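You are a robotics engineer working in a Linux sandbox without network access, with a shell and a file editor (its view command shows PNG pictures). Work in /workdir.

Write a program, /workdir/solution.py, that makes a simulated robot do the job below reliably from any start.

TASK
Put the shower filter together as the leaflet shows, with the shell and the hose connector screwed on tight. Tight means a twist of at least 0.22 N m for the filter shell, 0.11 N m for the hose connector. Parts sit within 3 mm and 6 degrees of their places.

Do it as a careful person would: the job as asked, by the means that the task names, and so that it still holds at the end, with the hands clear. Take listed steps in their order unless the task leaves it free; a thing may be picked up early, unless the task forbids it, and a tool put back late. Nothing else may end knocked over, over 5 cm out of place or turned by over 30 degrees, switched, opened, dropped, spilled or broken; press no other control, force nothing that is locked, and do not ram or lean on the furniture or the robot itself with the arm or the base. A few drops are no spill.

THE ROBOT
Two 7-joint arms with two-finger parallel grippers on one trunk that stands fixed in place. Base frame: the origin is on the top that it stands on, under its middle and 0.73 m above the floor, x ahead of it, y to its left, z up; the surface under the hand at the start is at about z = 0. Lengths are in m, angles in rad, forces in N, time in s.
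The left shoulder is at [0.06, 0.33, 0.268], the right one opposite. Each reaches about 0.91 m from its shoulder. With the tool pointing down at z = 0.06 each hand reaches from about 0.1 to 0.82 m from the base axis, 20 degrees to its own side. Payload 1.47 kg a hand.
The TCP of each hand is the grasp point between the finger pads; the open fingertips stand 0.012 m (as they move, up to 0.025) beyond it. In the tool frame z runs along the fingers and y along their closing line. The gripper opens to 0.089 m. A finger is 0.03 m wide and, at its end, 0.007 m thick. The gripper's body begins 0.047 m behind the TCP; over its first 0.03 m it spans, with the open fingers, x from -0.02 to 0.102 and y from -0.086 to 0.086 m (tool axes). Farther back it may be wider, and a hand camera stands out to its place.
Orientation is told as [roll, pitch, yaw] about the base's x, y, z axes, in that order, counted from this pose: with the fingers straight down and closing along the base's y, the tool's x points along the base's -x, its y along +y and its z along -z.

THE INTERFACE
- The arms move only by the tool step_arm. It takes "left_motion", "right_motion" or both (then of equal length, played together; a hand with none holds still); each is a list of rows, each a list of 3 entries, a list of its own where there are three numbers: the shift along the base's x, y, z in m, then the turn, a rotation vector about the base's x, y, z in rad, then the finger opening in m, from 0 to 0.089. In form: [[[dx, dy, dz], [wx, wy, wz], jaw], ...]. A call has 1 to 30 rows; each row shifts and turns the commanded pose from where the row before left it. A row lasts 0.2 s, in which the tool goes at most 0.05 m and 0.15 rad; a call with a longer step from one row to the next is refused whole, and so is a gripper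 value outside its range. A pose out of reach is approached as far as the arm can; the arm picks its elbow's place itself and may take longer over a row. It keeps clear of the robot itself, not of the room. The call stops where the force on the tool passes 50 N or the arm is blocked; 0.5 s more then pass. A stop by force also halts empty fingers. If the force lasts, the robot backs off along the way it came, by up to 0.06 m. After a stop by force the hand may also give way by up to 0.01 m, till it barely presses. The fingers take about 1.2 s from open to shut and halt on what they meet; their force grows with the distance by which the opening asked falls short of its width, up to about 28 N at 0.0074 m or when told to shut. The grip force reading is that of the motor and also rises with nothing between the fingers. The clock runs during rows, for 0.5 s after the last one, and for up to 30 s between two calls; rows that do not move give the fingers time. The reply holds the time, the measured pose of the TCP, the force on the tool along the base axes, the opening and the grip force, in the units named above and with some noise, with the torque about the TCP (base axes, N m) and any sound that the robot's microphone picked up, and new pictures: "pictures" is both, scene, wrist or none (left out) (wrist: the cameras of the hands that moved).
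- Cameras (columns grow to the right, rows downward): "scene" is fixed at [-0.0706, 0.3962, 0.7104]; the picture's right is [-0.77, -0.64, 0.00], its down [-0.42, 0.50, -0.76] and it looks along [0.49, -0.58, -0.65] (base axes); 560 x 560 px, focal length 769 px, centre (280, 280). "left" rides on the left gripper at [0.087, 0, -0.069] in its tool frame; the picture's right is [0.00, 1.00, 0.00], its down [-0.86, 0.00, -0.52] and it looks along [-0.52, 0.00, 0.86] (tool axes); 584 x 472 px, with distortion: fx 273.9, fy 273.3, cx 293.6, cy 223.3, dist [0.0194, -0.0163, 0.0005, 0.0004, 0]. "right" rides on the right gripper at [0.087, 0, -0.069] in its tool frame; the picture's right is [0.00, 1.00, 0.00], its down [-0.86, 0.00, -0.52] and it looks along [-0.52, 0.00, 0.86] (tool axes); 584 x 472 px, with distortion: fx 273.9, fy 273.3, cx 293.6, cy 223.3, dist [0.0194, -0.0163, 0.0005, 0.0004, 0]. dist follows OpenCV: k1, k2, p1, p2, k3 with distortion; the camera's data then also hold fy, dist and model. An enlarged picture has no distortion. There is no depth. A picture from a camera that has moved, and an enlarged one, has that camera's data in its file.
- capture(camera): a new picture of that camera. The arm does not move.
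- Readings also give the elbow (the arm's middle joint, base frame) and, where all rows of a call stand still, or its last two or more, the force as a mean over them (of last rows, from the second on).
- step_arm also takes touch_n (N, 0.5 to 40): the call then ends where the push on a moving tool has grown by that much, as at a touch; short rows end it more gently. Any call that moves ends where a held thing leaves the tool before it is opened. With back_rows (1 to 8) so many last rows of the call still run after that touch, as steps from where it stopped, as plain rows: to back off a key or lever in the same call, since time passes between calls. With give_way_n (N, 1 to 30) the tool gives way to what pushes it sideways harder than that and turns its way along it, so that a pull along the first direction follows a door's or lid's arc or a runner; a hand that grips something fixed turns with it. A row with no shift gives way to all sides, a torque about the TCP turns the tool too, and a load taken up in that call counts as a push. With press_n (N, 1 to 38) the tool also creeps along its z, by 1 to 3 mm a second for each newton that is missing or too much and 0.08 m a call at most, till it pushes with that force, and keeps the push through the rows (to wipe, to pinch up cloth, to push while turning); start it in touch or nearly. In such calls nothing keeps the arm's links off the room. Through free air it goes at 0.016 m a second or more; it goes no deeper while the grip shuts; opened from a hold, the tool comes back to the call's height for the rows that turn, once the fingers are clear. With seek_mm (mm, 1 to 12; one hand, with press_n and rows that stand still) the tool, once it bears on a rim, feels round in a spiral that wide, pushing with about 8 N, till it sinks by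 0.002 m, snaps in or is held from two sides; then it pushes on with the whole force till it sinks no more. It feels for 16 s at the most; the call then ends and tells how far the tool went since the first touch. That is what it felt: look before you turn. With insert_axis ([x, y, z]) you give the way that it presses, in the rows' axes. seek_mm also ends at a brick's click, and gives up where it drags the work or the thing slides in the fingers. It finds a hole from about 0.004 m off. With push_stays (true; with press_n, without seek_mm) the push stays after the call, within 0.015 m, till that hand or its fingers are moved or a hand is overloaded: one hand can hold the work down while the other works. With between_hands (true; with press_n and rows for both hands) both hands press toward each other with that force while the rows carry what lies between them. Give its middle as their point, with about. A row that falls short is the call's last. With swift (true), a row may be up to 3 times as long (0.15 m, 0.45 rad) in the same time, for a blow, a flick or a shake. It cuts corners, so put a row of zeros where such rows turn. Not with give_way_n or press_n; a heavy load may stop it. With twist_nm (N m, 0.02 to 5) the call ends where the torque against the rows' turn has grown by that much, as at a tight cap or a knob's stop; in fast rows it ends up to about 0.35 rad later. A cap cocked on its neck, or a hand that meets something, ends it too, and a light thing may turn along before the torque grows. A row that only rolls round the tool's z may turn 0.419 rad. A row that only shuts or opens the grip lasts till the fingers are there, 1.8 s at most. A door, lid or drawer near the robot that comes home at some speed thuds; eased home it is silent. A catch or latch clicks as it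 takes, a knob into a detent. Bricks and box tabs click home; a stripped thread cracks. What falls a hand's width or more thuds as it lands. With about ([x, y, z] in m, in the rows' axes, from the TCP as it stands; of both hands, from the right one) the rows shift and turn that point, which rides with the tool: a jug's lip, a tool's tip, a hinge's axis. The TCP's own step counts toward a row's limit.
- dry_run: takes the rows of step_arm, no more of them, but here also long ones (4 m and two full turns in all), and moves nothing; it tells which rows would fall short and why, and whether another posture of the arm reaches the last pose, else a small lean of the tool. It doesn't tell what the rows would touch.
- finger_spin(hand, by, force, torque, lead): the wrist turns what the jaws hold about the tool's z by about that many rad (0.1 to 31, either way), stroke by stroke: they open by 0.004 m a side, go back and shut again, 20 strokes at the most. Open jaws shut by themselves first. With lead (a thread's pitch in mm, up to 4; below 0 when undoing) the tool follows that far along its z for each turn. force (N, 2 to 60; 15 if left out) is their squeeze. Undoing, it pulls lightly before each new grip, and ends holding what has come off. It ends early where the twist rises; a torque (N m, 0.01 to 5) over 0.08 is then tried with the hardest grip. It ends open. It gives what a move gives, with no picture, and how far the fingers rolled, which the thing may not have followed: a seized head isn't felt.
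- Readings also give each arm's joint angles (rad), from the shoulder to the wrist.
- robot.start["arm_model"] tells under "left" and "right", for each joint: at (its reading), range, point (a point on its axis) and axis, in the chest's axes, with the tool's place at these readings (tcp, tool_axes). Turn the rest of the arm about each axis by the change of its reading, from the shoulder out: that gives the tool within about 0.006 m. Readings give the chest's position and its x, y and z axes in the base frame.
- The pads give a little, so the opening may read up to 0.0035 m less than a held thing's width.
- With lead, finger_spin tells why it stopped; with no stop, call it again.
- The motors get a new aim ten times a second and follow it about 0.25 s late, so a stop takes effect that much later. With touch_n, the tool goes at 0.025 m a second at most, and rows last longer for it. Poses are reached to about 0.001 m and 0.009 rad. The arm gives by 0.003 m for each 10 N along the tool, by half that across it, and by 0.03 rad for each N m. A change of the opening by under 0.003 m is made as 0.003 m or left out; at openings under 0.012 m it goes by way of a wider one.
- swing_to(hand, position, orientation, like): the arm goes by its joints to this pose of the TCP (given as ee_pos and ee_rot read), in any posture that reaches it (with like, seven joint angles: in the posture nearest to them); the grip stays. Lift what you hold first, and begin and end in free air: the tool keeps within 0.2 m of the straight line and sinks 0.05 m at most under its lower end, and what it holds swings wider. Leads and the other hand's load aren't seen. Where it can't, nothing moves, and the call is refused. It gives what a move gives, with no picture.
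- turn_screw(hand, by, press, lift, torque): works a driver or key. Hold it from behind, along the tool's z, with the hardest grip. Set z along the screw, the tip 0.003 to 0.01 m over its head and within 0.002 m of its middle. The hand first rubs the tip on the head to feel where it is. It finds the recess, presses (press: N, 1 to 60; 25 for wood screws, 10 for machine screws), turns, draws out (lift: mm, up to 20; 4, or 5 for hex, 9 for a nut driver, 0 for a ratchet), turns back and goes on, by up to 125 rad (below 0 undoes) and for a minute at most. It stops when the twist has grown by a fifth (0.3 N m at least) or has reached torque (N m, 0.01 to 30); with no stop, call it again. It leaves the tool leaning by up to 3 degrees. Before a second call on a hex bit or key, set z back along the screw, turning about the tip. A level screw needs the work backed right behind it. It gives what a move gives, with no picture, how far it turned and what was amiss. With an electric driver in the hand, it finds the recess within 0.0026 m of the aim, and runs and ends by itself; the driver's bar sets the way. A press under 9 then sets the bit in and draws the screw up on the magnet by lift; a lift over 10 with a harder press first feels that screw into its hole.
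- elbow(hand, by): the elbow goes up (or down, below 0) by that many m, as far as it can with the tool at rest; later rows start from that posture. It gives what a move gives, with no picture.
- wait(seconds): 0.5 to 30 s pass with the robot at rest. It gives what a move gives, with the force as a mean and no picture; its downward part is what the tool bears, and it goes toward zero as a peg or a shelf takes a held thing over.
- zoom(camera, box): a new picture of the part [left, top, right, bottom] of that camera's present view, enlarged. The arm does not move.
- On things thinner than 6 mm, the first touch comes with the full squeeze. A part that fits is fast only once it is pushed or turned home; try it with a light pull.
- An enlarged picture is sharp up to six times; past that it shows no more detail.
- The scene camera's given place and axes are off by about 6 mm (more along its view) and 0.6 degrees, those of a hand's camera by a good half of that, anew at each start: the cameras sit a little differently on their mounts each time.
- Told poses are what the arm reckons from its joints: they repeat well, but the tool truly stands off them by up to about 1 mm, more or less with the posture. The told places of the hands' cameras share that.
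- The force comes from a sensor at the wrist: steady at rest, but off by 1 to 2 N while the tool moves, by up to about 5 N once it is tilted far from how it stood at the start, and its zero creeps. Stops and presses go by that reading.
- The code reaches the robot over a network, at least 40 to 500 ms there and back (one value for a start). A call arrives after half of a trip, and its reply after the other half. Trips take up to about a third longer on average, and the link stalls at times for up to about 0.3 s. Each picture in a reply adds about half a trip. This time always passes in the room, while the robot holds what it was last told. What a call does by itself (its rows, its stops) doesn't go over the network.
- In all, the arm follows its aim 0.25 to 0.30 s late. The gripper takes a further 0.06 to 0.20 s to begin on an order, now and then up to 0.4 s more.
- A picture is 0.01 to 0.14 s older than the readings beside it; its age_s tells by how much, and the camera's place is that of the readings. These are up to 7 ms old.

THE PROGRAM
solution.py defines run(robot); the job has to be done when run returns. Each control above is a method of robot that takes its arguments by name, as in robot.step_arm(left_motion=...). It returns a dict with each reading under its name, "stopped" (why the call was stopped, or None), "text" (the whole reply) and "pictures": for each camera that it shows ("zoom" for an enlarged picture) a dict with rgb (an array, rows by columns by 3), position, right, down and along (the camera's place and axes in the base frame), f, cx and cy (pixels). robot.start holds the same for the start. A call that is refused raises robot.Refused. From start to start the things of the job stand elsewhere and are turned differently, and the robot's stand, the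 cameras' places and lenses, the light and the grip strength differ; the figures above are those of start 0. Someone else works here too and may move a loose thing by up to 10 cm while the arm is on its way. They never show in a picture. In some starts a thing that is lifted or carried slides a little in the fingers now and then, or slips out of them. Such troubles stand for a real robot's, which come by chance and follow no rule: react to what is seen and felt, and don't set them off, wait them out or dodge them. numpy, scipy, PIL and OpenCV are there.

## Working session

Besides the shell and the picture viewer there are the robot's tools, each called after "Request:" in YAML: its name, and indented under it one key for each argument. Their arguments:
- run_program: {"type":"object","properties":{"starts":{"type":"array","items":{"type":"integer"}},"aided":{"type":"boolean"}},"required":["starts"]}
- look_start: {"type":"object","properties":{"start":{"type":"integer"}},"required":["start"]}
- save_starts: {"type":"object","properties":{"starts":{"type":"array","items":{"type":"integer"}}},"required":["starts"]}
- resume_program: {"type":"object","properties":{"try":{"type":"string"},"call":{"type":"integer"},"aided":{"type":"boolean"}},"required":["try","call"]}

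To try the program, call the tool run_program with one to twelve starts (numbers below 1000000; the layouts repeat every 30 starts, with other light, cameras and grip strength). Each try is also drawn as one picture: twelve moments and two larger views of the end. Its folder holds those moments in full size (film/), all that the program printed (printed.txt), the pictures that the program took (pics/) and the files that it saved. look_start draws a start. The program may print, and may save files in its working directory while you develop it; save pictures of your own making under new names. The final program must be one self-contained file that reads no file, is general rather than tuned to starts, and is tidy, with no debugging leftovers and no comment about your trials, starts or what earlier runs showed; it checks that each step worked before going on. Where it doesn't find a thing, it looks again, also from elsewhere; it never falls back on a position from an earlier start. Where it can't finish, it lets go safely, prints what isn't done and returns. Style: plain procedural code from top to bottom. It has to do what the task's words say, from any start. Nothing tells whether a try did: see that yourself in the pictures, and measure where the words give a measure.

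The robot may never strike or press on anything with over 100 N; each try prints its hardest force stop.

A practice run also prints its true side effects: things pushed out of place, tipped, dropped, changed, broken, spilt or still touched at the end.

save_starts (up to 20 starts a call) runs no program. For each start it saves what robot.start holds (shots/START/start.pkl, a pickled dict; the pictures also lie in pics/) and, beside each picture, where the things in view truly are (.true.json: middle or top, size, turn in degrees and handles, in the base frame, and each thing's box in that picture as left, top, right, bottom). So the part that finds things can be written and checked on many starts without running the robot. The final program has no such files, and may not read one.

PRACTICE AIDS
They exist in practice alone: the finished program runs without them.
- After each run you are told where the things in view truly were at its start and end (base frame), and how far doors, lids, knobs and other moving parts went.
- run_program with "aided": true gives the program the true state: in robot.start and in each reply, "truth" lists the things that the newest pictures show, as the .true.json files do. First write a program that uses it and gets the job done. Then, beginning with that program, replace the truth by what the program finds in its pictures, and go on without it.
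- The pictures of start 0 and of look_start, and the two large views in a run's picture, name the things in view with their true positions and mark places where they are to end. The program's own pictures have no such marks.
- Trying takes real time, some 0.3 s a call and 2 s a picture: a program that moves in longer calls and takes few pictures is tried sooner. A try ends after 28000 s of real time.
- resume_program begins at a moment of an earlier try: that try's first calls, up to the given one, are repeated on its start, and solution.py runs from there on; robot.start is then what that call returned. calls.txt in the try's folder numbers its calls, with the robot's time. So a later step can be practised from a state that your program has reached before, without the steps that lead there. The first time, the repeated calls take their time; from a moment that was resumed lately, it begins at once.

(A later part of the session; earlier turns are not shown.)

```bash
cd /workdir && sed -n 105,170p src/f_steps.py; cat src/d_move.py; cat src/b_vision.py
```

```text
    if step(job, hand, UP * 0.05, rows=7):
        raise Setback(f"the {name} did not come up with the hand")
    check_hold(job, hand)
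    return hand


def check_hold(job, hand):
    """See that a hand still has its part, and where it has slid to."""
    name, pose = job.held[hand][0], carried(job, hand)
    rot, pinch = tool_of(job, hand)[1], pose[0] + pose[1] * GRASP_HEIGHT[name]
    turns = [turn(rot[:, 1] * by) for by in (0, 0.15, -0.15, 0.3, -0.3)]
    poses = [(pinch + by @ (pose[0] - pinch) - UP * down, by @ pose[1]) for by in turns for down in (0, 0.005)]
    rating, seen = search(name, poses, [look(job, hand, middle(name, pose), 0.055)], {}, 0.003)
    if rating < SEEN:
        raise Setback(f"the {name} is not in the hand as it should be")
    slid = np.linalg.norm(seen[0] - pose[0]) + 0.02 * angle(seen[1], pose[1])
    if slid > (0.006 if name == "ring" else 0.002):
        note_hold(job, hand, name, seen)


def withdraw(job, hand):
    """Back off along the fingers, and upward if they lean, till the hand is clear."""
    tool = job.aim[hand]
    way = unit(0.3 * UP - tool[1][:, 2])
    tools = [shifted(tool, way * by) for by in np.arange(0, 0.13, 0.01)]
    move(job, hand, max(tools, key=lambda there: min(hand_clearance(job, there, job.jaw[hand]), 0.025)), 0.012)


def release(job, hand):
    name = job.held[hand][0]
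    job.parts[name], job.held[hand] = carried(job, hand), None
    grip(job, hand, loose_jaw(name))
    withdraw(job, hand)


def holder(foot, bearing):
    """The left hand's way to its grip round the cup, from the side and a little from above."""
    rot = frame(direction(bearing, 1.92), UP)
    tool = foot + UP * 0.026 - rot[:, 2] * 0.011, rot
    return [shifted(backed(tool, 0.06), UP * 0.03), backed(tool, 0.045), tool]


def site_room(job, foot, skip):
    """The room that the holding hand has at a site of the cup, for each of its bearings."""
    balls = hand_balls(OPEN)
    centres = [[at + balls[:, :3] @ rot.T for at, rot in holder(foot, bearing)] for bearing in HOLD_BEARINGS]
    return dict(zip(HOLD_BEARINGS, (room_distance(job, np.array(centres), skip) - balls[:, 3]).min((1, 2))))


def site_merit(job, name, foot):
    """How well a spot suits a part; for the cup it is below 0 where the work cannot be done."""
    gap = room_distance(job, foot + np.outer([0.005, 0.03, 0.06], UP), [name]).min() - RADIUS[name]
    merit = min(gap - 0.022, 0.04, board_margin(job, foot) - 0.04)
    if name in STAGES:
        room = max(site_room(job, foot, [name] + ORDER[:-1]).values())
        return min(merit, -3 * box_distance(foot[:2], *SITE), room - 0.01)
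    return merit - 0.03 * np.linalg.norm(foot - [0.3, 0, 0])


def regrip_merit(job, name, pose):
    """How well a lying part can be taken anew, by a hand that leans in over its top from its own side."""
    tool = grasp(name, pose, np.arctan2(pose[1][1], pose[1][0]) + np.pi, 1.1 - LYING_TILT[name])
    room = min(hand_clearance(job, backed(tool, by), loose_jaw(name)) for by in (0.02, HOVER))
    return 40 * min(room, 0.016) + SIDE[hand_for(job, pose[0])] * pose[1][1]


# ---------------------------------------------------------------- moving

def reading(job, hand, name):
    return job.reply[f"{hand}_{name}"]


def joints_of(job, hand):
    return np.array(reading(job, hand, "joint angles"))


def tool_of(job, hand):
    rot = Rotation.from_euler("xyz", reading(job, hand, "ee_rot")).as_matrix() @ TOOL_DOWN
    return np.array(reading(job, hand, "ee_pos")), rot


def shifted(tool, by):
    return tool[0] + by, tool[1]


def step(job, hand, shift=(0, 0, 0), spin=(0, 0, 0), rows=1, **options):
    """Shift and turn a hand in equal rows, keeping track of its commanded pose. Tells why it stopped, if it did."""
    row = [(np.array(shift) / rows).tolist(), (np.array(spin) / rows).tolist(), float(job.jaw[hand])]
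    job.reply = job.robot.step_arm(**{f"{hand}_motion": [row] * rows}, **options)
    tool, force = tool_of(job, hand), np.array(reading(job, hand, "wrist_force"))
    job.aim[hand] = job.aim[hand][0] + shift, turn(spin) @ job.aim[hand][1]
    if "press_n" in options:
        job.aim[hand] = shifted(tool, -UP * GIVE * force[2])
    elif job.reply["stopped"] or np.linalg.norm(job.aim[hand][0] - tool[0]) > 0.0015 + GIVE * np.linalg.norm(force):
        job.aim[hand] = tool
    return job.reply["stopped"]


def move(job, hand, tool, pace=0.02, **options):
    """Go straight to a tool pose, `pace` metres a row."""
    shift, spin = tool[0] - job.aim[hand][0], turn_vector(tool[1] @ job.aim[hand][1].T)
    rows = 1 + int(max(np.linalg.norm(shift) / pace, np.linalg.norm(spin) / 0.14))
    stopped = step(job, hand, shift, spin, min(rows, 30), **options)
    if stopped and "left the tool" in job.reply["text"] and not job.held[hand]:
        return move(job, hand, tool, pace, **options)
    return stopped


def grip(job, hand, jaw):
    job.jaw[hand] = jaw
    step(job, hand)
    return reading(job, hand, "gripper_width")


def swing(job, hand, joints, depth=0):
    """Go by the joints, in as many legs as it takes for each to be nearly straight. False if the robot refuses."""
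    line = np.linspace(joints_of(job, hand), joints, 9)
    places, rots = forward(job.arm[hand], line)[:2]
    bow = abs(places - np.linspace(places[0], places[-1], 9)).max()
    if depth > 2 or (bow < 0.12 and places[:, 2].min() > places[[0, -1], 2].min() - 0.03):
        orientation = Rotation.from_matrix(rots[-1] @ TOOL_DOWN).as_euler("xyz")
        with contextlib.suppress(job.robot.Refused):
            job.reply = job.robot.swing_to(hand=hand, position=places[-1].tolist(), orientation=orientation.tolist(),
                                           like=joints.tolist())
            job.aim[hand] = tool_of(job, hand) if job.reply["stopped"] else (places[-1], rots[-1])
            if job.reply["stopped"]:
                raise Setback(f"the {hand} arm was stopped on its way ({job.reply['stopped']})")
            return True
    return depth <= 2 and swing(job, hand, line[4], depth + 1) and swing(job, hand, joints, depth + 1)


def travel(job, hand, tools):
    """Bring a hand by a free way to the first tool pose, ready to run through the others. False if there is none."""
    for goal in postures(job, hand, tools)[:12:3]:
        way = route(job, hand, goal)
        if way is not None and all(swing(job, hand, b) for a, b in zip(way, way[1:]) if abs(b - a).max() > 0.01):
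            return True
    return False


def tool_down(position, bearing):
    """The tool pointing down, its camera on the side given by `bearing`."""
    return np.array(position, float), frame(-UP, direction(bearing))


def park(job, hand):
    tool = tool_down([0.33, SIDE[hand] * 0.52, 0.33], SIDE[hand] * 0.6)
    if np.linalg.norm(tool_of(job, hand)[0] - tool[0]) > 0.02 and not travel(job, hand, [tool]):
        raise Setback(f"the {hand} arm has no free way to the side")


def look(job, hand, point, radius):
    """An enlarged picture of the surroundings of a point by a hand's camera."""
    tool = tool_of(job, hand)
    x, y, z = ((point - tool[0]) @ tool[1] - CAMERA_PLACE[:3]) @ CAMERA_TILT[:3, :3].T
    at, half = np.array([293, 223]) + 274 * np.array([y, -x]) / max(z, 0.03), 274 * radius / max(z, 0.03)
    box = np.clip([at - [1.2 * half, half], at + [1.2 * half, half]], 0, [584, 472]).astype(int)
    if min(box[1] - box[0]) < 30:
        raise Setback(f"the {hand} camera does not have its work in view")
    return zoom(job, hand, box.ravel().tolist())


def zoom(job, hand, box):
    picture = job.robot.zoom(camera=hand, box=box)["pictures"]["zoom"]
    return make_view(picture, tool_of(job, hand), reading(job, hand, "gripper_width"), job.mount[hand])


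# ---------------------------------------------------------------- pictures

def make_view(picture, tool, jaw, mount):
    """A picture with its camera; `mount` (shift, turn) is the hand's running camera correction."""
    rgb = picture["rgb"].astype(np.float32)
    return {"log": np.log(rgb + 20), "size": np.array(rgb.shape[1::-1]), "f": picture["f"],
            "centre": np.array([picture["cx"], picture["cy"]]) - 0.5, "place": np.array(picture["position"]),
            "axes": frame(picture["along"], picture["right"]), "tool": tool, "jaw": jaw, "mount": mount}


def camera(view):
    return view["place"] + view["axes"] @ view["mount"][:3], view["axes"] @ turn(view["mount"][3:])


def project(view, points):
    eye, axes = camera(view)
    local = (points - eye) @ axes
    return view["centre"] + view["f"] * local[..., :2] / np.maximum(local[..., 2:], 1e-3)


def scale_at(view, point):
    """Pixels per metre at a point."""
    eye, axes = camera(view)
    return view["f"] / max((point - eye) @ axes[:, 2], 0.03)


def in_picture(view, points, border=3):
    pixels = project(view, points)
    return np.all((pixels > border) & (pixels < view["size"] - 1 - border), axis=-1)


def sample(image, pixels):
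    return cv2.remap(image, pixels.astype(np.float32), None, cv2.INTER_LINEAR, borderMode=cv2.BORDER_REPLICATE)


def visible(view, points, bodies):
    """Which points are in the picture and hidden neither by the fingers nor by `bodies` (name: pose)."""
    rays = unit(camera(view)[0] - points)
    seen = in_picture(view, points)
    for name, pose in bodies.items():
        nearest = np.einsum("ij,ij->i", middle(name, pose) - points, rays)
        miss = np.linalg.norm(points + rays * nearest[:, None] - middle(name, pose), axis=1)
        size = np.hypot(RADIUS[name], HEIGHT[name] / 2)
        test = seen & (miss < size) & (nearest > -size)
        steps = np.maximum(nearest[test] - size, 0)[:, None] + np.arange(0.001, 2 * size, 0.0013)
        along = points[test, None] + steps[..., None] * rays[test, None]
        seen[test] = part_distance(name, pose, along).min(axis=1, initial=1) > -0.0003
    position, rot = view["tool"]
    start, way = (points - position) @ rot, rays @ rot + 1e-9
    half, tip = view["jaw"] / 2, fingertip(view["jaw"])
    for box in ([[-0.0165, half - 0.0005, -0.02], [0.0165, half + 0.009, tip + 0.001]],
                [[-0.0165, half, -0.02], [0.0165, half + 0.015, tip - 0.008]],
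                [[-0.02, half - 0.01, -0.06], [0.02, half + 0.03, tip - 0.04]]):
        for side in (1, -1):
            cuts = (np.array(box)[:, None] * [1, side, 1] - start) / way
            seen &= np.maximum(cuts.min(0).max(1), 0) > cuts.max(0).min(1)
    return seen


def seen_edges(name, pose, view, others, spacing):
    """The visible edge points of a part, their pixels and their normals in the picture."""
    points, tangents = outline(name, pose, camera(view)[0], spacing)
    seen = visible(view, points, {**others, name: pose})
    points, tangents = points[seen], tangents[seen]
    pixels = project(view, points)
    return points, pixels, unit(project(view, points + tangents * 1e-4) - pixels)[:, ::-1] * [1, -1]


def gradients(view):
    if "gradients" not in view:
        smooth = cv2.GaussianBlur(view["log"], (0, 0), 1.0)
        view["gradients"] = cv2.Sobel(smooth, -1, 1, 0) / 8, cv2.Sobel(smooth, -1, 0, 1) / 8
    return view["gradients"]


def edge_strength(gx, gy, nx, ny, half):
    """0 to 1: how clear an edge with normal (nx, ny) these colour gradients make."""
    across = ((gx * nx + gy * ny) ** 2).sum(-1)
    return across / (across + half ** 2) * (across / ((gx * gx + gy * gy).sum(-1) + 1e-9)) ** 3


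def match_edges(name, pose, view, others, reach):
    """For each edge point: the point, the way in which it is measured, its miss (m) and its clearness."""
    points, pixels, normals = seen_edges(name, pose, view, others, 0.0018)
    if not len(points):
        return points, points, np.zeros(0), np.zeros(0)
    eye, axes = camera(view)
    local = (points - eye) @ axes
    way = np.column_stack([normals, -(normals * local[:, :2]).sum(1) / local[:, 2]]) * view["f"] / local[:, 2:]
    span = max(reach * scale_at(view, points.mean(0)), 1.2)
    steps = np.arange(-round(8 * span), round(8 * span) + 1) / 4
    gx, gy = (sample(g, pixels[:, None] + steps[:, None] * normals[:, None]) for g in gradients(view))
    nx, ny = normals[:, 0, None, None], normals[:, 1, None, None]
    strength = edge_strength(gx, gy, nx, ny, 0.06)
    steep = ((gx * nx + gy * ny) ** 2).sum(-1)
    steep = ndimage.gaussian_filter1d(steep, 2, axis=1, mode="nearest")
    peak = np.pad((steep[:, 1:-1] >= steep[:, :-2]) & (steep[:, 1:-1] >= steep[:, 2:]), ((0, 0), (1, 1)))
    best = np.argmax(peak * strength * steep ** 0.15 * np.exp(-0.5 * (steps / span) ** 2), axis=1)
    gain = np.linalg.norm(way, axis=1)
    return points, way @ axes.T / gain[:, None], steps[best] / gain, (peak * strength)[np.arange(len(best)), best]


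def fit(name, pose, views, others, loose=FREE, mount=None, reaches=(0.002, 0.0015, 0.001, 0.0007, 0.0005, 0.0005)):
    """Pull a pose onto the pictures' edges; `loose` is its doubt (sideways, up, tilt). Corrects a given `mount` too."""
    spread = np.repeat([loose, (1e-8, 1e-8, 1e-8) if mount is None else MOUNT], [2, 1, 3], axis=1).ravel()
    moved = np.r_[np.zeros(6), np.zeros(6) if mount is None else mount]
    for reach in reaches:
        centre = middle(name, pose)
        system, pull = np.diag(spread ** -2.0), -moved / spread ** 2
        for view in views:
            points, way, miss, clear = match_edges(name, pose, view, others, reach)
            eye, axes = camera(view)
            rows = np.hstack([way, np.cross(points - centre, way), -way @ axes, -np.cross(points - eye, way) @ axes])
            weight = clear / (1 + (miss / reach) ** 2) / (0.001 + 1.5 / scale_at(view, centre)) ** 2
            system += rows.T @ (rows * weight[:, None])
            pull += rows.T @ (weight * miss)
        change = np.linalg.solve(system, pull)
        moved += change
        axis = turn(change[3:6]) @ pose[1]
        pose = centre + change[:3] - axis * HEIGHT[name] / 2, axis
        if mount is not None:
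            mount += change[6:]
    return pose
```

```bash
cd /workdir && cat src/c_arm.py; cat dev/shim.py; cat dev/res.py; cat dev/ed.py; cat dev/mk.sh dev/lg; cat dev/vt.py; cat dev/tdet.py; cat dev/ringstat.py
```

```text
# ---------------------------------------------------------------- arm model and clearance

def load_arm(start, hand):
    told = {key: np.array(value, float) for key, value in start["arm_model"][hand].items()}
    chest, axes = np.array(start["chest position"]), np.array(start["chest axes"])
    tool = told["tool_axes"] @ axes
    return SimpleNamespace(at=told["at"], low=told["range"][:, 0], high=told["range"][:, 1],
                           point=chest + told["point"] @ axes, axis=unit(told["axis"] @ axes),
                           tcp=chest + told["tcp"] @ axes, rot=frame(tool[2], tool[0]))


def forward(arm, joints):
    """For rows of joint angles: TCP, tool axes, joint points and joint axes."""
    rot, shift = np.tile(np.eye(3), (len(joints), 1, 1)), np.zeros((len(joints), 3))
    points, axes = [], []
    for point, axis, by in zip(arm.point, arm.axis, (joints - arm.at).T[..., None, None]):
        points.append(rot @ point + shift)
        axes.append(rot @ axis)
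        skew = np.array([[0, -axis[2], axis[1]], [axis[2], 0, -axis[0]], [-axis[1], axis[0], 0]])
        rot = rot @ (np.eye(3) + np.sin(by) * skew + (1 - np.cos(by)) * (skew @ skew))
        shift = points[-1] - rot @ point
    return rot @ arm.tcp + shift, rot @ arm.rot, np.stack(points, 1), np.stack(axes, 1)


def solve(arm, joints, tool, rounds, relax=0.0):
    """Move rows of joint angles to a tool pose; `relax` draws them away from their ends. Also gives the misses."""
    for i in range(rounds):
        position, rot, points, axes = forward(arm, joints)
        miss = np.hstack([tool[0] - position, turn_vector(tool[1] @ rot.swapaxes(1, 2))])[..., None]
        jacobian = np.concatenate([np.cross(axes, position[:, None] - points), axes], 2).swapaxes(1, 2)
        inverse = jacobian.swapaxes(1, 2) @ np.linalg.inv(jacobian @ jacobian.swapaxes(1, 2) + 2e-4 * np.eye(6))
        away = np.clip(joints, arm.low + 0.5, arm.high - 0.5) - joints - joints * [0, 0, 0.1, 0, 0, 0, 0]
        free = (relax * (i < rounds - 4) * away)[..., None]
        change = (free + inverse @ (miss - jacobian @ free))[..., 0]
        joints = np.clip(joints + change / np.maximum(1, abs(change).max(1, keepdims=True) / 0.4), arm.low, arm.high)
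    return joints, abs(miss).max((1, 2))


def between(a, b, share):
    """The tool pose that lies this share of the straight way from a to b."""
    return a[0] + (b[0] - a[0]) * share, turn(turn_vector(b[1] @ a[1].T) * share) @ a[1]


def beads(a, b):
    """A row of balls (x, y, z, radius) from ball a to ball b."""
    return np.linspace(a, b, 2 + int(np.linalg.norm(np.subtract(a, b)[:3]) / a[3] / 1.2))


def block(low, high, radius):
    """Balls that fill a box."""
    grid = [np.linspace(a + radius, b - radius, int((b - a) / radius / 1.8 + 0.8)) for a, b in zip(low, high)]
    return np.array(list(itertools.product(*grid, [radius])))


def hand_balls(jaw):
    """The fingers, their links, the body with its back box, and the camera, in the tool frame."""
    half, tip = jaw / 2, fingertip(jaw)
    knuckle = [0, 0.049 + 0.33 * jaw, -0.045 - 0.15 * jaw, 0.009]
    side = np.vstack([block([-0.016, half, tip - 0.038], [0.016, half + 0.007, tip], 0.0035),
                      beads([0, half + 0.008, tip - 0.015, 0.007], [0, half + 0.008, tip - 0.035, 0.007]),
                      beads([-0.008, half + 0.011, tip - 0.041, 0.007], [0.008, half + 0.011, tip - 0.041, 0.007]),
                      beads([0, half + 0.014, tip - 0.044, 0.008], knuckle), beads(knuckle, [0, 0.045, -0.078, 0.009]),
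                      beads([0, 0.034, -0.066, 0.023], [0, 0.02, -0.13, 0.036])])
    return np.vstack([side, side * [1, -1, 1, 1], block([-0.022, -0.048, -0.062], [0.022, 0.048, -0.046], 0.008),
                      beads([0, 0, -0.07, 0.024], [0, 0, -0.18, 0.043]),
                      block([-0.057, -0.018, -0.121], [-0.045, 0.018, -0.077], 0.006),
                      beads([0.08, 0, -0.087, 0.008], [0.038, 0, -0.122, 0.008]),
                      block([-0.014, -0.014, -0.024], [0.014, 0.014, 0], 0.006) @ CAMERA_TILT + CAMERA_PLACE])


def arm_balls(arm, joints, carried):
    """For rows of joint angles: balls round the links, and the `carried` balls of the tool frame, in the room."""
    position, rot, points, axes = forward(arm, joints)
    shoulder, elbow, wrist = points[:, 1], points[:, 3], points[:, 5]
    forearm = wrist + axes[:, 4] * ((elbow - wrist) * axes[:, 4]).sum(1, keepdims=True)
    centres, radii = [], []
    for a, b, sizes in ((shoulder * [1, 1, 0.1], shoulder, [0.075, 0.065, 0.075, 0.11]),
                        (shoulder, points[:, 2], [0.1, 0.08, 0.075, 0.075]), (elbow, forearm, [0.095, 0.08]),
                        (forearm, wrist, [0.07, 0.06, 0.055, 0.05, 0.05, 0.06, 0.075]),
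                        (position - rot[..., 2] * 0.25, position - rot[..., 2] * 0.21, [0.06, 0.05])):
        centres += list(np.linspace(a, b, len(sizes)))
        radii += sizes
    centres = np.concatenate([np.stack(centres, 1), position[:, None] + carried[:, :3] @ rot.swapaxes(1, 2)], 1)
    return centres, np.r_[radii, carried[:, 3]]


def box_distance(points, low, high):
    outside = np.maximum(low - points, points - high)
    return np.linalg.norm(np.maximum(outside, 0), axis=-1) + np.minimum(outside.max(-1), 0)


def board_margin(job, points):
    """How far inside the board's edge points lie."""
    return (BOARD_HALF - abs((points - job.board[0]) @ job.board[1])[..., :2]).min(-1)


def ground(job, points):
    return np.where(board_margin(job, points) > 0, BOARD_TOP, 0.0)


def leaflet_distance(job, points):
    local = (points - job.leaflet[0]) @ job.leaflet[1]
    return np.maximum(box_distance(local, LEAFLET * [0, -0.5, 0], LEAFLET * [1, 0.5, 1]), local @ [-0.883, 0, 0.47])


def room_distance(job, points, skip=()):
    """Distance of points from everything but the arms, the ground and the things named in `skip`."""
    gap = np.minimum.reduce([box_distance(points, *box) for box in MAST] + [leaflet_distance(job, points) - 0.002])
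    low = points[..., 2] < 0.22
    near, lows = points[low], [gap[low]]
    lows += [part_distance(name, pose, near) for name, pose in job.parts.items() if name not in skip]
    lows += [box_distance((near - at) @ axes, -half, half) for name, (at, axes, half) in job.boxes.items()
             if name not in skip]
    gap[low] = np.minimum.reduce(lows)
    return gap


def clearance(job, centres, radii, skip=()):
    """The least room that sets of balls have; the ground's height is known well, so it needs less of it."""
    floor = np.where(board_margin(job, centres) > -radii - 0.004, BOARD_TOP, 0.0)
    return np.minimum(room_distance(job, centres, skip) - radii, 2 * (centres[..., 2] - radii - floor)).min(-1)


def hand_clearance(job, tool, jaw, skip=()):
    balls = hand_balls(jaw)
    return clearance(job, tool[0] + balls[:, :3] @ tool[1].T, balls[:, 3], skip)


def arm_clearance(job, hand, joints, carried, skip=()):
    """The least room of an arm at rows of joint angles, toward the room, its own base and the other arm."""
    centres, radii = arm_balls(job.arm[hand], joints, carried)
    other = OTHER[hand]
    fixed, sizes = arm_balls(job.arm[other], joints_of(job, other)[None], tool_balls(job, other))
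    gaps = clearance(job, centres[:, 4:], radii[4:], skip)
    for i, balls in enumerate(centres):
        gaps[i] = min(gaps[i], (cdist(balls, fixed[0]) - radii[:, None] - sizes).min(),
                      (cdist(balls[15:], balls[:4]) - radii[15:, None] - radii[:4]).min() + 0.03)
    return gaps


def tool_balls(job, hand):
    """The hand at its present opening, with what it holds."""
    balls = hand_balls(reading(job, hand, "gripper_width"))
    if job.held[hand]:
        points = surface(*job.held[hand], 0.012)[0]
        balls = np.vstack([balls, np.column_stack([points, np.full(len(points), 0.003)])])
    return balls


def postures(job, hand, tools):
    """Joint angles for the first tool pose from which the arm can run through the others; the best come first."""
    arm, now = job.arm[hand], joints_of(job, hand)
    out = tools[0][0] - arm.point[0]
    upright = np.array([np.arctan2(out[1], out[0]) * arm.axis[0, 2], 0, 0, 2.2, 0, 1, 0])
    seeds = upright + np.random.default_rng(0).uniform(-1, 1, (48, 7)) * [1.5, 1, 1.2, 0.4, 2.8, 0.5, 3]
    seeds[:3] = upright + np.outer([-2, 0, 2], np.eye(7)[6])
    first, miss = solve(arm, np.vstack([now, seeds]), tools[0], 45, 0.3)
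    first = first[miss < 0.001]
    if not len(first):
        return first
    joints, merit = first, np.full(len(first), np.inf)
    for a, b in zip(tools[:1] + tools, tools):
        count = 1 + int(max(np.linalg.norm(b[0] - a[0]) / 0.06, np.linalg.norm(turn_vector(b[1] @ a[1].T)) / 0.25))
        for i in range(count):
            joints, miss = solve(arm, joints, between(a, b, (i + 1) / count), 5)
            play = np.minimum(joints - arm.low, arm.high - joints).min(1)
            room = arm_clearance(job, hand, joints, np.zeros((0, 4)))
            ease = 6 * np.minimum(play, 0.3) + 30 * np.minimum(room, 0.04) + 2 * np.minimum(abs(joints[:, 5]), 0.4)
            merit = np.minimum(merit, np.where((miss < 0.001) & (play > 0.08) & (room > 0.008) & (joints[:, 3] > 0.85),
                                               ease, -np.inf))
    merit -= 0.4 * abs(first[:, 2]) + 0.1 * abs(first[:, 4]) + 0.05 * abs(first - now).sum(1)
    order = np.argsort(-merit)
    return first[order[np.isfinite(merit[order])]]


def detours(arm, ends, side):
    """Ways between two postures: the direct one, then lifted and drawn-in ones, then ones that stray from these."""
    yield ends
    places, rng = forward(arm, ends)[0], np.random.default_rng(0)
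    count = 3 + int(abs(ends[1] - ends[0]).max() / 1.2)
    for stray, height, inward in itertools.product((0, 0.4, 0.6, 0.8, 1.0), (0.0, 0.18, 0.24, 0.3, 0.38), (0, 0.6, 1)):
        stops, line = np.linspace(*ends, count), np.linspace(*places, count)
        line[:, 2] = np.maximum(line[:, 2], height)
        line[1:-1, :2] += inward * ([0.34, side * 0.22] - line[1:-1, :2]) + stray * rng.uniform(-0.1, 0.1, 2)
        stops[1:-1] += stray * rng.uniform(-1, 1, 7)
        way = np.vstack([ends[0], solve(arm, stops, (line, forward(arm, stops)[1]), 12)[0], ends[1]])
        yield np.clip(way, np.minimum(arm.low + 0.08, ends.min(0)), np.maximum(arm.high - 0.08, ends.max(0)))


def route(job, hand, goal):
    """Joint angles to pass through on a free way to `goal`, or None."""
    arm, carried = job.arm[hand], tool_balls(job, hand)
    ends = np.array([joints_of(job, hand), goal])
    places = forward(arm, ends)[0]
    need = np.minimum(arm_clearance(job, hand, ends, carried) - 0.002, 0.02)
    for way in detours(arm, ends, SIDE[hand]):
        fine = np.vstack([np.linspace(a, b, 2 + int(abs(b - a).max() / 0.07)) for a, b in zip(way, way[1:])])
        wanted = np.minimum((need + 0.2 * cdist(forward(arm, fine)[0], places)).min(1), 0.02)
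        if all(np.all(arm_clearance(job, hand, fine[i::4], carried) >= wanted[i::4]) for i in range(min(4, len(fine)))):
            return way
    return None




# ======== development shim
import builtins, functools, pickle, time, traceback, os
NM={'cup':'filter cup','strainer':'strainer','cartridge':'pleated cartridge','ring':'sealing ring','shell':'filter shell','connector':'hose connector'}
D=SimpleNamespace(T={},depth=0,t=0,n=0,job=None,calls=0,views=[])
def L(*a):
    with open('log.txt','a') as f: builtins.print('%4d %3.0f'%(D.calls,D.t),' '*D.depth+' '.join(str(x) for x in a),file=f)
def F(v,k=1000,n=1): return '['+' '.join('%.*f'%(n,x*k) for x in v)+']'
def print(*a): builtins.print(*a); L('PRINT',*a)
def TR(n):
    x=D.T.get(NM[n.split()[0]])
    return '%s%s y%d t%d'%(n[:4],F(x['centre'],n=0),x['yaw'],x['tilt']) if x else ''
class Logged:
    def __init__(s,r): s.r=r; s.start=r.start; s.Refused=r.Refused
    def __getattr__(s,name):
        def call(**k):
            try: r=getattr(s.r,name)(**k)
            except s.r.Refused as e: D.calls+=1; L('REFUSED',name,str(e)[:200]); raise
            D.t=r.get('t',D.t); D.calls+=1; t=r.get('truth')
            if t: D.T.update({x['name']:x for x in (t if isinstance(t,list) else t['things'])})
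            if name in('zoom','capture'): return r
            h=k.get('hand') or ('left' if 'left_motion' in k else 'right')
            ex=[l[:260] for l in r['text'].split('\n') if not l.startswith(('t:','left_','right_','chest','left joints','right joints'))]
            ex=[e.split('; the commanded pose')[0].replace('the force on the tool changed by as much as was asked','TOUCH') for e in ex]
            op=' '.join('%s=%.2g'%(a[:5],b) for a,b in k.items() if a.endswith(('_n','_nm','_mm')))
            j=D.job; tr=[TR(n) for n in ORDER[j.stage:][:1]+['cup']] if j and (op or r[h+'_grasp_force']>5) else []
            L('.'+name[:5],h[0],op,F(r[h+'_ee_pos']),F(r[h+'_ee_rot'],1,2),'F'+F(r[h+'_wrist_force'],1),'M'+F(r[h+'_moment'],1,2),'w%.1f g%.0f'%(r[h+'_gripper_width']*1000,r[h+'_grasp_force']),*tr,*ex)
            return r
        return call
def traced(name):
    f=globals()[name]
    def g(*a,**k):
        L(name,*[x if isinstance(x,str) else '%.3g'%x for x in a if isinstance(x,(str,float,int))]); D.depth+=1; t=time.process_time()
        if name in SNAP: pickle.dump({k:{a:b for a,b in v.items() if a!='pictures'} if k=='reply' else v for k,v in vars(D.job).items() if k!='robot'},open('job_%d_%s.pkl'%(D.calls,name),'wb'))
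        try: r=f(*a,**k)
        finally: D.depth-=1
        if isinstance(r,(float,np.floating)) or r is False or time.process_time()-t>4 and name in('travel','free_grasps','find_parts'): L(name,'->',r if np.isscalar(r) else '','cpu %.1f'%(time.process_time()-t))
        return r
    globals()[name]=g
SNAP=('add_part','tighten','run_down','seat_ring','let_go','take','put_on')
for n in 'survey calibrate take set_down put_on press_home press_on seat_ring run_down tighten add_part let_go check_hold examine travel find_parts free_grasps'.split(): traced(n)
def PS(name,pose):
    x=D.T.get(NM[name.split()[0]]); base=name.split()[0]
    return F(pose[0])+' tilt %.1f'%np.degrees(angle(pose[1],UP))+(' err'+F(middle(base,pose)-x['centre'])+' t%d'%x['tilt'] if x else '')
def draw(view,bodies,tag,others={}):
    im=(np.exp(view['log'])-19.5).clip(0,255).astype(np.uint8)[...,::-1].copy()
    D.n+=1; fn='v%04d_%d_%s'%(D.calls,D.n,tag.replace(' ','_'))
    pickle.dump(dict({k:view[k] for k in('size','f','centre','place','axes','tool','jaw')},mount=view['mount'].copy(),png=cv2.imencode('.png',im)[1],bodies=bodies,others=others,truth=dict(D.T)),open(fn+'.pkl','wb'))
    for n,p in bodies.items():
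        for u in seen_edges(n,p,view,{**others,**bodies},0.003)[1]: cv2.circle(im,(int(u[0]*16),int(u[1]*16)),16,(255,0,255),-1,cv2.LINE_AA,4)
    cv2.imwrite(fn+'.jpg',im)
_refine,_search,_find_parts,_new_job,_run,_calibrate=refine,search,find_parts,new_job,run,calibrate
def refine(job,name,poses,views,reach):
    r,p=_refine(job,name,poses,views,reach); L('SEE',name,'%.2f'%r,len(views),PS(name,p))
    for v in views: draw(v,{name:p},name,besides(job,name))
    return r,p
def search(name,poses,views,others,reach,*a):
    r,p=_search(name,poses,views,others,reach,*a)
    if reach==0.003:
        L('HELD',name,'%.2f'%r,PS(name,p),'d'+F((p[0]-poses[0][0])@views[0]['tool'][1]),'was',PS(name,poses[0])); draw(views[0],{name:p},'held '+name)
    return r,p
def find_parts(job,views,found):
    _find_parts(job,views,found)
    for n,p in found.items(): L('FOUND',n,PS(n,p))
    for v in views: draw(v,found,'survey')
def calibrate(job,hand):
    _calibrate(job,hand); L('MOUNT',F(job.mount[hand]),*[n+PS(n,p) for n,p in job.parts.items()][:0])
def new_job(robot):
    D.job=_new_job(robot); return D.job
def run(robot):
    try: MAIN(Logged(robot))
    except Exception: L(traceback.format_exc()); raise
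    finally: L('END cpu %.0f'%time.process_time(),'rss',__import__('resource').getrusage(0).ru_maxrss//1024)
MAIN=_run
# res.py jobfile [code]: solution.py that goes on from a saved job
import sys,base64,subprocess
b=base64.b64encode(open(sys.argv[1],'rb').read())
code=sys.argv[2] if len(sys.argv)>2 else "for name in ORDER[job.stage:]: add_part(job,name)"
if code.endswith('.py'): code=open(code).read()
open('/tmp/res.py','w').write(f'''
import base64
CODE={code!r}
def MAIN(robot):
    job=D.job=SimpleNamespace(**dict(dict(done=False),**pickle.loads(base64.b64decode({b!r}))),robot=robot); D.calls={int(sys.argv[1].split('job_')[1].split('_')[0])}
    job.reply=robot.wait(seconds=0.5)
    exec(CODE,globals()|dict(job=job,robot=robot))
''')
subprocess.run(['dev/mk.sh','/tmp/res.py'])
def sub(f,*pairs):
    f='/workdir/src/'+f+'.py'; s=open(f).read()
    for a,b in zip(pairs[::2],pairs[1::2]):
        assert s.count(a)==1,(s.count(a),a)
        s=s.replace(a,b)
    open(f,'w').write(s)
def func(f,name,new):
    import re
    f='/workdir/src/'+f+'.py'; s=open(f).read()
    i=s.index('def '+name+'('); m=re.search(r'\n\n\n|\n*\Z',s[i:])
    s=s[:i]+new.strip('\n')+s[i+m.start():] if new else s[:i]+s[i+m.end():]
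    open(f,'w').write(s)
#!/bin/bash
cd /workdir; cat src/[a-z]_*.py dev/shim.py "$@" > solution.py; python -m py_compile solution.py
#!/bin/bash
# lg run [from] [to]: the log without plain moves
awk -v a=${2:-0} -v b=${3:-99999} '$1>=a && $1<=b' /workdir/runs/$1/log.txt | grep -v "\.swing.*g[0-4]$\| travel [lr]\|free_grasps [lr]\|examine\|check_hold\|\.step_ .  .*g[0-4]$" | sed 's/stopped in row/row/; s/ (right hand)//; s/ (left hand)//; s/-\?0\.00 -\?0\.00 //; s/  */ /g' | cut -c1-${W:-210}
import pickle,glob,sys,time
for f in sorted(glob.glob('/workdir/src/[a-z]_*.py')): exec(compile(open(f).read(),f,'exec'))
np.set_printoptions(precision=2,suppress=True,linewidth=170)
NM={'cup':'filter cup','strainer':'strainer','cartridge':'pleated cartridge','ring':'sealing ring','shell':'filter shell','connector':'hose connector'}
def tdict(t):
    if not t: return {}
    return {x['name']:x for x in (t if isinstance(t,list) else t['things'])}
def draw(view,bodies,others={}):
    im=(np.exp(view['log'])-20).clip(0,255).astype(np.uint8)[...,::-1].copy()
    for n,p in bodies.items():
        for u in seen_edges(n,p,view,{**others,**bodies},0.002)[1]: cv2.circle(im,(int(u[0]*16),int(u[1]*16)),14,(255,0,255),-1,cv2.LINE_AA,4)
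    return im
def mont(ims,cols,sc,out='/tmp/a.png'):
    ims=[cv2.resize(i,(int(584*sc),int(474*sc)),interpolation=cv2.INTER_AREA) for i in ims]
    while len(ims)%cols: ims.append(ims[0]*0)
    cv2.imwrite(out,np.vstack([np.hstack(ims[i:i+cols]) for i in range(0,len(ims),cols)]))
import json
def start_views(s):
    st=pickle.load(open(f'/workdir/shots/{s}/start.pkl','rb')); T={}; out=[]
    for c in ('scene','left','right'): T.update(tdict(json.load(open(f'/workdir/shots/{s}/pics/000_{c}.true.json'))))
    for h in ('left','right'):
        job=SimpleNamespace(reply=st); out.append(make_view(st['pictures'][h],tool_of(job,h),0.089,np.zeros(6)))
    return out,T,st
def tpose(T,n): return np.array(T[NM[n]]['centre'])-UP*HEIGHT[n]/2,UP
def loadv(f):
    d=pickle.load(open(f,'rb')); d['log']=np.log(cv2.imdecode(d['png'],1)[...,::-1].astype(np.float32)+20); return d
def loadjob(f):
    job=SimpleNamespace(**pickle.load(open(f,'rb'))); return job
exec(open('dev/fake.py').read())
ims=[]
_g=guesses_on_table
def guesses_on_table(job,name,views,others):
    out=list(_g(job,name,views,others)); G[name]=sorted([round(float(g[0]),2) for g in out])[::-1][:4]; return out
for d in sys.argv[1:]:
    s=int(d.split('start')[1]); pics=pickle.load(open(d+'/pics.pkl','rb')); G={}
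    tj=truth_job(s%30); job=truth_job(s%30); job.parts={}; job.boxes={}; T=start_views(s%30)[1]
    views=[make_view(z,z['tcp'],0.089,np.zeros(6)) for z in pics]
    t=time.time(); ok=find_furniture(job,views)
    find_parts(job,views,job.parts); print(s,ok,'%.1fs'%(time.time()-t),G['cup with strainer'])
    for n,p in job.parts.items():
        print('    %-9s'%n,G[n],(middle(n,p)-T[NM[n]]['centre'])*1000,'tilt %.0f/%d'%(np.degrees(angle(p[1],UP)),T[NM[n]]['tilt']))
    for v in views: ims.append(draw(v,job.parts))
mont(ims[:8],4,0.8)
import sys,re
for d in sys.argv[1:]:
    out=[];on=False;cur=''
    for l in open(d+'/log.txt'):
        if 'seat_ring' in l: on=True
        if 'add_part shell' in l: break
        if not on: continue
        if 'press_on ring' in l: w=l.split(); cur='%d/%s'%(float(w[4])*1000,w[5])
        m=re.search(r'ring\[(\S+) (\S+) (\S+)\] y\S+ t(\d+) cup\[(\S+) (\S+)',l)
        if m and (' press=' in l or 'touch=3' in l and not out):
            a=[int(x) for x in m.groups()]; out.append('%s:z%d t%d d%.0f'%(cur if ' press=' in l else 'start',a[2],a[3],((a[0]-a[4])**2+(a[1]-a[5])**2)**.5))
    print(d[5:],' | '.join(out)[:700])
```

```bash
cd /workdir && for s in 12 16 0 5 14; do echo == $s; grep -n "run_down\|tighten\|press=4 twist\|PRINT\|press=5 twist" runs/034_start$s/log.txt | sed 's/  */ /g; s/stopped in row/row/' | cut -c1-230 | awk '/run_down connector/{p=1} p' | head -16; done
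```

```text
== 12
395: 262 511 run_down connector
413: 272 533 .step_ r press=4 twist=0.09 [318.5 54.7 143.0] [0.00 -0.01 1.06] F[0.2 0.6 3.8] M[0.03 0.05 0.01] w30.1 g28 conn[318 54 133] y28 t2 cup[319 56 38] y-165 t1 right hand out of reach, approached as far as the arm can: ro
418: 277 551 .step_ r press=4 twist=0.09 [316.3 54.3 140.2] [0.01 0.01 1.02] F[-1.0 -0.8 4.0] M[-0.02 0.04 0.02] w30.1 g28 conn[316 55 132] y146 t1 cup[315 55 38] y169 t1
423: 282 569 .step_ r press=4 twist=0.09 [319.1 54.5 140.3] [-0.01 -0.00 1.02] F[0.3 0.4 3.6] M[0.01 -0.03 0.02] w30.1 g28 conn[317 52 132] y-95 t4 cup[322 57 39] y134 t4
444: 299 599 tighten connector
554: 406 719 PRINT Trying again: the connector does not get tight.
594: 442 776 PRINT Trying again: the connector is not to be seen.
634: 478 835 PRINT Trying again: the connector is not to be seen.
674: 514 894 PRINT Trying again: the connector is not to be seen.
714: 550 952 PRINT Trying again: the connector is not to be seen.
754: 586 1010 PRINT Trying again: the connector is not to be seen.
764: 592 1023 PRINT Not fitted: connector
== 16
522: 340 652 run_down connector
542: 350 676 .step_ r press=4 twist=0.09 [235.1 10.8 142.4] [0.00 -0.00 -2.38] F[-1.3 0.5 3.8] M[-0.06 0.20 0.01] w29.1 g28 conn[237 12 133] y59 t1 cup[234 11 38] y-25 t1
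547: 355 694 .step_ r press=4 twist=0.09 [238.1 9.0 142.1] [0.01 0.00 -2.39] F[1.3 -2.1 3.9] M[-0.22 0.03 0.02] w29.7 g29 conn[237 8 132] y178 t2 cup[237 5 39] y-86 t2
552: 360 712 .step_ r press=4 twist=0.09 [235.2 10.4 140.8] [-0.01 0.01 -2.38] F[0.8 1.0 3.6] M[-0.01 0.07 -0.01] w29.1 g28 conn[240 15 132] y-62 t4 cup[243 20 39] y135 t4
571: 375 739 tighten connector
677: 478 845 PRINT Trying again: the connector does not get tight.
699: 493 880 run_down connector
719: 503 904 .step_ r press=4 twist=0.09 [243.4 21.6 139.4] [0.00 0.00 -2.60] F[0.8 0.3 1.1] M[-0.06 0.08 -0.06] w29.7 g28 conn[244 22 130] y-75 t0 cup[244 22 38] y78 t0 row 30 (right hand): the torque grew by the amount asked
724: 508 916 .step_ r press=4 twist=0.09 [243.7 22.0 139.7] [0.00 -0.00 0.98] F[1.2 0.0 0.5] M[-0.07 0.15 -0.05] w29.7 g28 conn[244 22 130] y-103 t0 cup[244 22 38] y50 t0 row 4 (right hand): the torque grew by the amount asked
743: 523 944 tighten connector
775: 552 977 PRINT The connector is tightened with 0.23 N m.
803: 573 1012 PRINT The filter is put together.
== 0
501: 327 652 run_down connector
513: 337 678 .step_ r press=4 twist=0.09 [272.9 2.9 142.3] [-0.01 0.00 2.85] F[1.2 0.4 3.4] M[0.10 0.09 0.02] w29.5 g28 conn[273 3 133] y-153 t0 cup[273 3 38] y94 t0
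518: 342 698 .step_ r press=4 twist=0.09 [273.0 2.6 141.2] [0.01 -0.00 2.85] F[-0.6 -0.4 3.5] M[0.00 0.07 0.02] w29.5 g28 conn[272 3 132] y-33 t1 cup[270 3 38] y52 t1
523: 347 717 .step_ r press=4 twist=0.09 [272.8 2.8 140.3] [-0.01 0.01 2.85] F[-0.9 1.4 4.8] M[0.14 0.08 0.03] w29.3 g28 conn[276 2 131] y88 t2 cup[273 5 39] y38 t2
528: 352 734 .step_ r press=4 twist=0.09 [273.2 3.3 139.6] [-0.01 0.00 2.85] F[0.5 2.2 3.0] M[0.25 -0.05 0.04] w29.5 g28 conn[272 4 130] y-153 t1 cup[271 5 38] y-32 t1
533: 357 753 .step_ r press=4 twist=0.09 [273.0 1.9 139.1] [0.01 0.00 -2.06] F[0.2 0.3 1.8] M[0.02 0.07 -0.04] w29.3 g28 conn[273 1 130] y47 t0 cup[273 1 38] y174 t0 row 21 (right hand): the torque grew by the amount asked
538: 362 773 .step_ r press=4 twist=0.09 [272.7 3.2 138.0] [0.00 0.00 2.85] F[0.4 0.4 3.9] M[0.01 0.02 0.07] w29.3 g28 conn[274 3 130] y176 t0 cup[274 3 38] y-55 t0
543: 367 795 .step_ r press=4 twist=0.09 [273.4 2.8 137.7] [0.00 -0.00 2.85] F[0.2 -0.4 4.0] M[0.01 0.07 0.06] w29.5 g28 conn[273 3 130] y-63 t0 cup[273 3 38] y66 t0
562: 382 824 tighten connector
593: 410 856 PRINT The connector is tightened with 0.27 N m.
620: 430 894 PRINT The filter is put together.
== 5
452: 284 539 run_down connector
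472: 294 563 .step_ r press=4 twist=0.09 [323.3 36.5 143.1] [-0.00 0.00 3.05] F[-1.2 0.7 3.1] M[0.13 0.06 0.01] w30.1 g22 conn[324 37 133] y-35 t1 cup[323 38 38] y111 t1
477: 299 579 .step_ r press=4 twist=0.09 [326.2 35.1 141.5] [0.00 0.00 3.05] F[0.8 -1.4 4.9] M[-0.04 0.08 -0.01] w30.1 g22 conn[325 36 132] y84 t1 cup[326 35 38] y88 t1
482: 304 596 .step_ r press=4 twist=0.09 [323.4 36.4 140.1] [0.00 0.00 3.04] F[-1.1 -0.3 2.7] M[-0.02 -0.01 -0.01] w30.1 g22 conn[323 37 131] y-156 t0 cup[322 37 38] y69 t0
487: 309 614 .step_ r press=4 twist=0.09 [325.1 34.9 138.6] [-0.00 0.00 -2.74] F[-0.6 0.4 0.6] M[0.07 0.10 -0.03] w30.1 g22 conn[325 35 130] y-9 t0 cup[324 36 38] y16 t0 row 28 (right hand): the torque grew by the amount asked
492: 314 627 .step_ r press=4 twist=0.09 [323.8 35.9 138.6] [0.00 -0.00 -0.53] F[-0.2 -0.4 0.4] M[0.07 0.06 -0.06] w30.1 g21 conn[323 37 130] y-95 t0 cup[323 37 38] y-67 t0 row 12 (right hand): the torque grew by the amount asked
497: 319 635 .step_ r press=4 twist=0.09 [323.9 37.0 138.4] [0.00 -0.01 0.68] F[-0.3 -0.2 0.6] M[0.00 0.11 -0.06] w30.1 g22 conn[324 37 130] y-112 t0 cup[324 37 38] y-83 t0 row 3 (right hand): the torque grew by the amount asked
513: 331 658 tighten connector
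555: 370 697 PRINT The connector is tightened with 0.25 N m.
584: 392 732 PRINT The filter is put together.
== 14
401: 253 503 run_down connector
421: 263 527 .step_ r press=4 twist=0.09 [324.1 -35.3 142.6] [-0.00 0.01 -2.64] F[-0.4 0.8 3.3] M[0.01 -0.03 0.00] w29.6 g28 conn[323 -36 133] y81 t0 cup[323 -35 38] y-168 t0
426: 268 546 .step_ r press=4 twist=0.09 [324.9 -35.2 140.8] [0.00 0.00 -2.64] F[0.4 1.0 4.1] M[-0.04 -0.02 0.01] w29.6 g28 conn[324 -36 132] y-161 t0 cup[324 -36 38] y-172 t0
431: 273 565 .step_ r press=4 twist=0.09 [324.4 -35.4 139.7] [0.00 -0.00 -2.65] F[0.3 -1.3 4.6] M[-0.04 -0.06 0.01] w29.6 g28 conn[323 -36 130] y-44 t0 cup[324 -37 38] y-177 t0
436: 278 582 .step_ r press=4 twist=0.09 [322.5 -35.2 140.4] [0.01 -0.00 -0.65] F[-0.9 -0.2 0.4] M[-0.07 -0.09 -0.02] w29.6 g28 conn[322 -36 130] y-171 t0 cup[322 -35 38] y169 t0 row 17 (right hand): the torque grew by the amount 
441: 283 592 .step_ r press=4 twist=0.09 [324.6 -35.2 139.8] [0.00 -0.01 0.54] F[-0.8 -0.3 0.4] M[-0.03 -0.03 -0.05] w29.3 g28 conn[325 -35 130] y134 t0 cup[325 -35 38] y119 t0 row 8 (right hand): the torque grew by the amount ask
446: 288 604 .step_ r press=4 twist=0.09 [324.3 -35.6 139.3] [0.00 0.00 -1.02] F[-1.3 -0.2 1.1] M[0.00 -0.02 -0.04] w29.6 g27 conn[324 -37 130] y-13 t0 cup[324 -37 38] y-26 t0 row 19 (right hand): the torque grew by the amount ask
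462: 300 628 tighten connector
492: 327 660 PRINT The connector is tightened with 0.24 N m.
520: 348 698 PRINT The filter is put together.
```

```bash
cd /workdir && python dev/ringstat.py runs/034_start* runs/033_start* 2>/dev/null | cut -c1-500; ls runs | tail -12; ls /tmp/*.py
```

```text
034_start0 start:z62 t17 d1 | 50/6:z67 t2 d1 | 50/9:z61 t14 d1 | 50/12:z59 t13 d1 | 55/4:z53 t0 d1
034_start1 start:z63 t20 d2 | 50/6:z68 t2 d3 | 50/9:z66 t9 d3 | 55/4:z63 t21 d2 | 50/12:z68 t10 d7 | 55/4:z63 t22 d2 | 50/15:z65 t11 d3 | 55/4:z64 t22 d2 | 50/6:z66 t10 d3 | 55/4:z63 t21 d2 | 50/9:z66 t9 d3 | 55/4:z63 t20 d2 | 50/12:z66 t12 d4 | 55/4:z62 t20 d1 | 50/15:z66 t5 d2 | 55/4:z64 t23 d3 | 50/6:z66 t9 d3 | 55/4:z64 t22 d4 | 50/9:z63 t22 d4 | 55/4:z62 t18 d1 | 50/12:z53 t0 d1 | 55/4:z53 t0 d1
034_start12 start:z62 t19 d1 | 50/6:z60 t14 d0 | 55/4:z53 t0 d1
034_start14 start:z62 t14 d1 | 50/6:z61 t12 d0 | 50/9:z60 t11 d0 | 55/4:z53 t0 d0
034_start15 start:z62 t13 d0 | 50/6:z53 t0 d1 | 55/4:z53 t0 d1
034_start16 start:z63 t21 d2 | 50/6:z63 t21 d2 | 55/4:z63 t21 d4 | 50/9:z63 t22 d3 | 55/4:z63 t20 d2 | 50/12:z68 t2 d2 | 50/15:z67 t4 d2 | 50/6:z67 t3 d2
034_start17 start:z62 t14 d1 | 50/6:z61 t14 d0 | 55/4:z53 t0 d1 | 50/9:z53 t0 d1 | 55/4:z53 t0 d1
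034_start5 
033_start0 start:z61 t16 d1 | 50/6:z53 t1 d1 | 55/4:z53 t0 d1
033_start10 start:z62 t16 d1 | 50/6:z53 t0 d1 | 55/4:z53 t0 d1
033_start11 start:z62 t11 d0 | 50/6:z53 t0 d1 | 55/4:z53 t0 d1 | 50/9:z53 t0 d1 | 55/4:z53 t1 d0
033_start12 
033_start13 start:z62 t16 d1 | 50/6:z53 t0 d1 | 55/4:z53 t0 d1
033_start3 start:z62 t17 d1 | 50/6:z62 t17 d1 | 55/4:z62 t17 d1 | 50/9:z63 t21 d2 | 55/4:z62 t18 d1 | 50/12:z54 t4 d2 | 55/4:z53 t0 d1
033_start4 start:z63 t15 d1 | 50/6:z53 t0 d1 | 55/4:z53 t0 d0 | 50/9:z53 t0 d1 | 55/4:z53 t0 d1
033_start5 
033_start6 start:z62 t13 d1 | 50/6:z62 t12 d1 | 50/9:z60 t8 d1 | 55/4:z53 t0 d0
033_start7 start:z63 t20 d1 | 50/6:z62 t11 d0 | 55/4:z62 t10 d1 | 50/9:z61 t10 d1 | 55/4:z60 t9 d0 | 50/12:z53 t0 d1 | 55/4:z53 t0 d0
033_start8 start:z53 t0 d1 | 50/6:z53 t0 d1 | 55/4:z53 t0 d0
033_start9 start:z63 t15 d1 | 50/6:z67 t3 d1 | 50/9:z61 t10 d0 | 55/4:z61 t9 d0 | 50/12:z53 t0 d0 | 55/4:z53 t0 d1
033_start9
034_start0
034_start1
034_start12
034_start14
034_start15
034_start16
034_start17
034_start5
035_start1
036_start1
037_start1
/tmp/e.py
/tmp/e1.py
/tmp/e2.py
/tmp/res.py
/tmp/summ.py
/tmp/t.py
/tmp/t2.py
/tmp/v.py
/tmp/x.py
```

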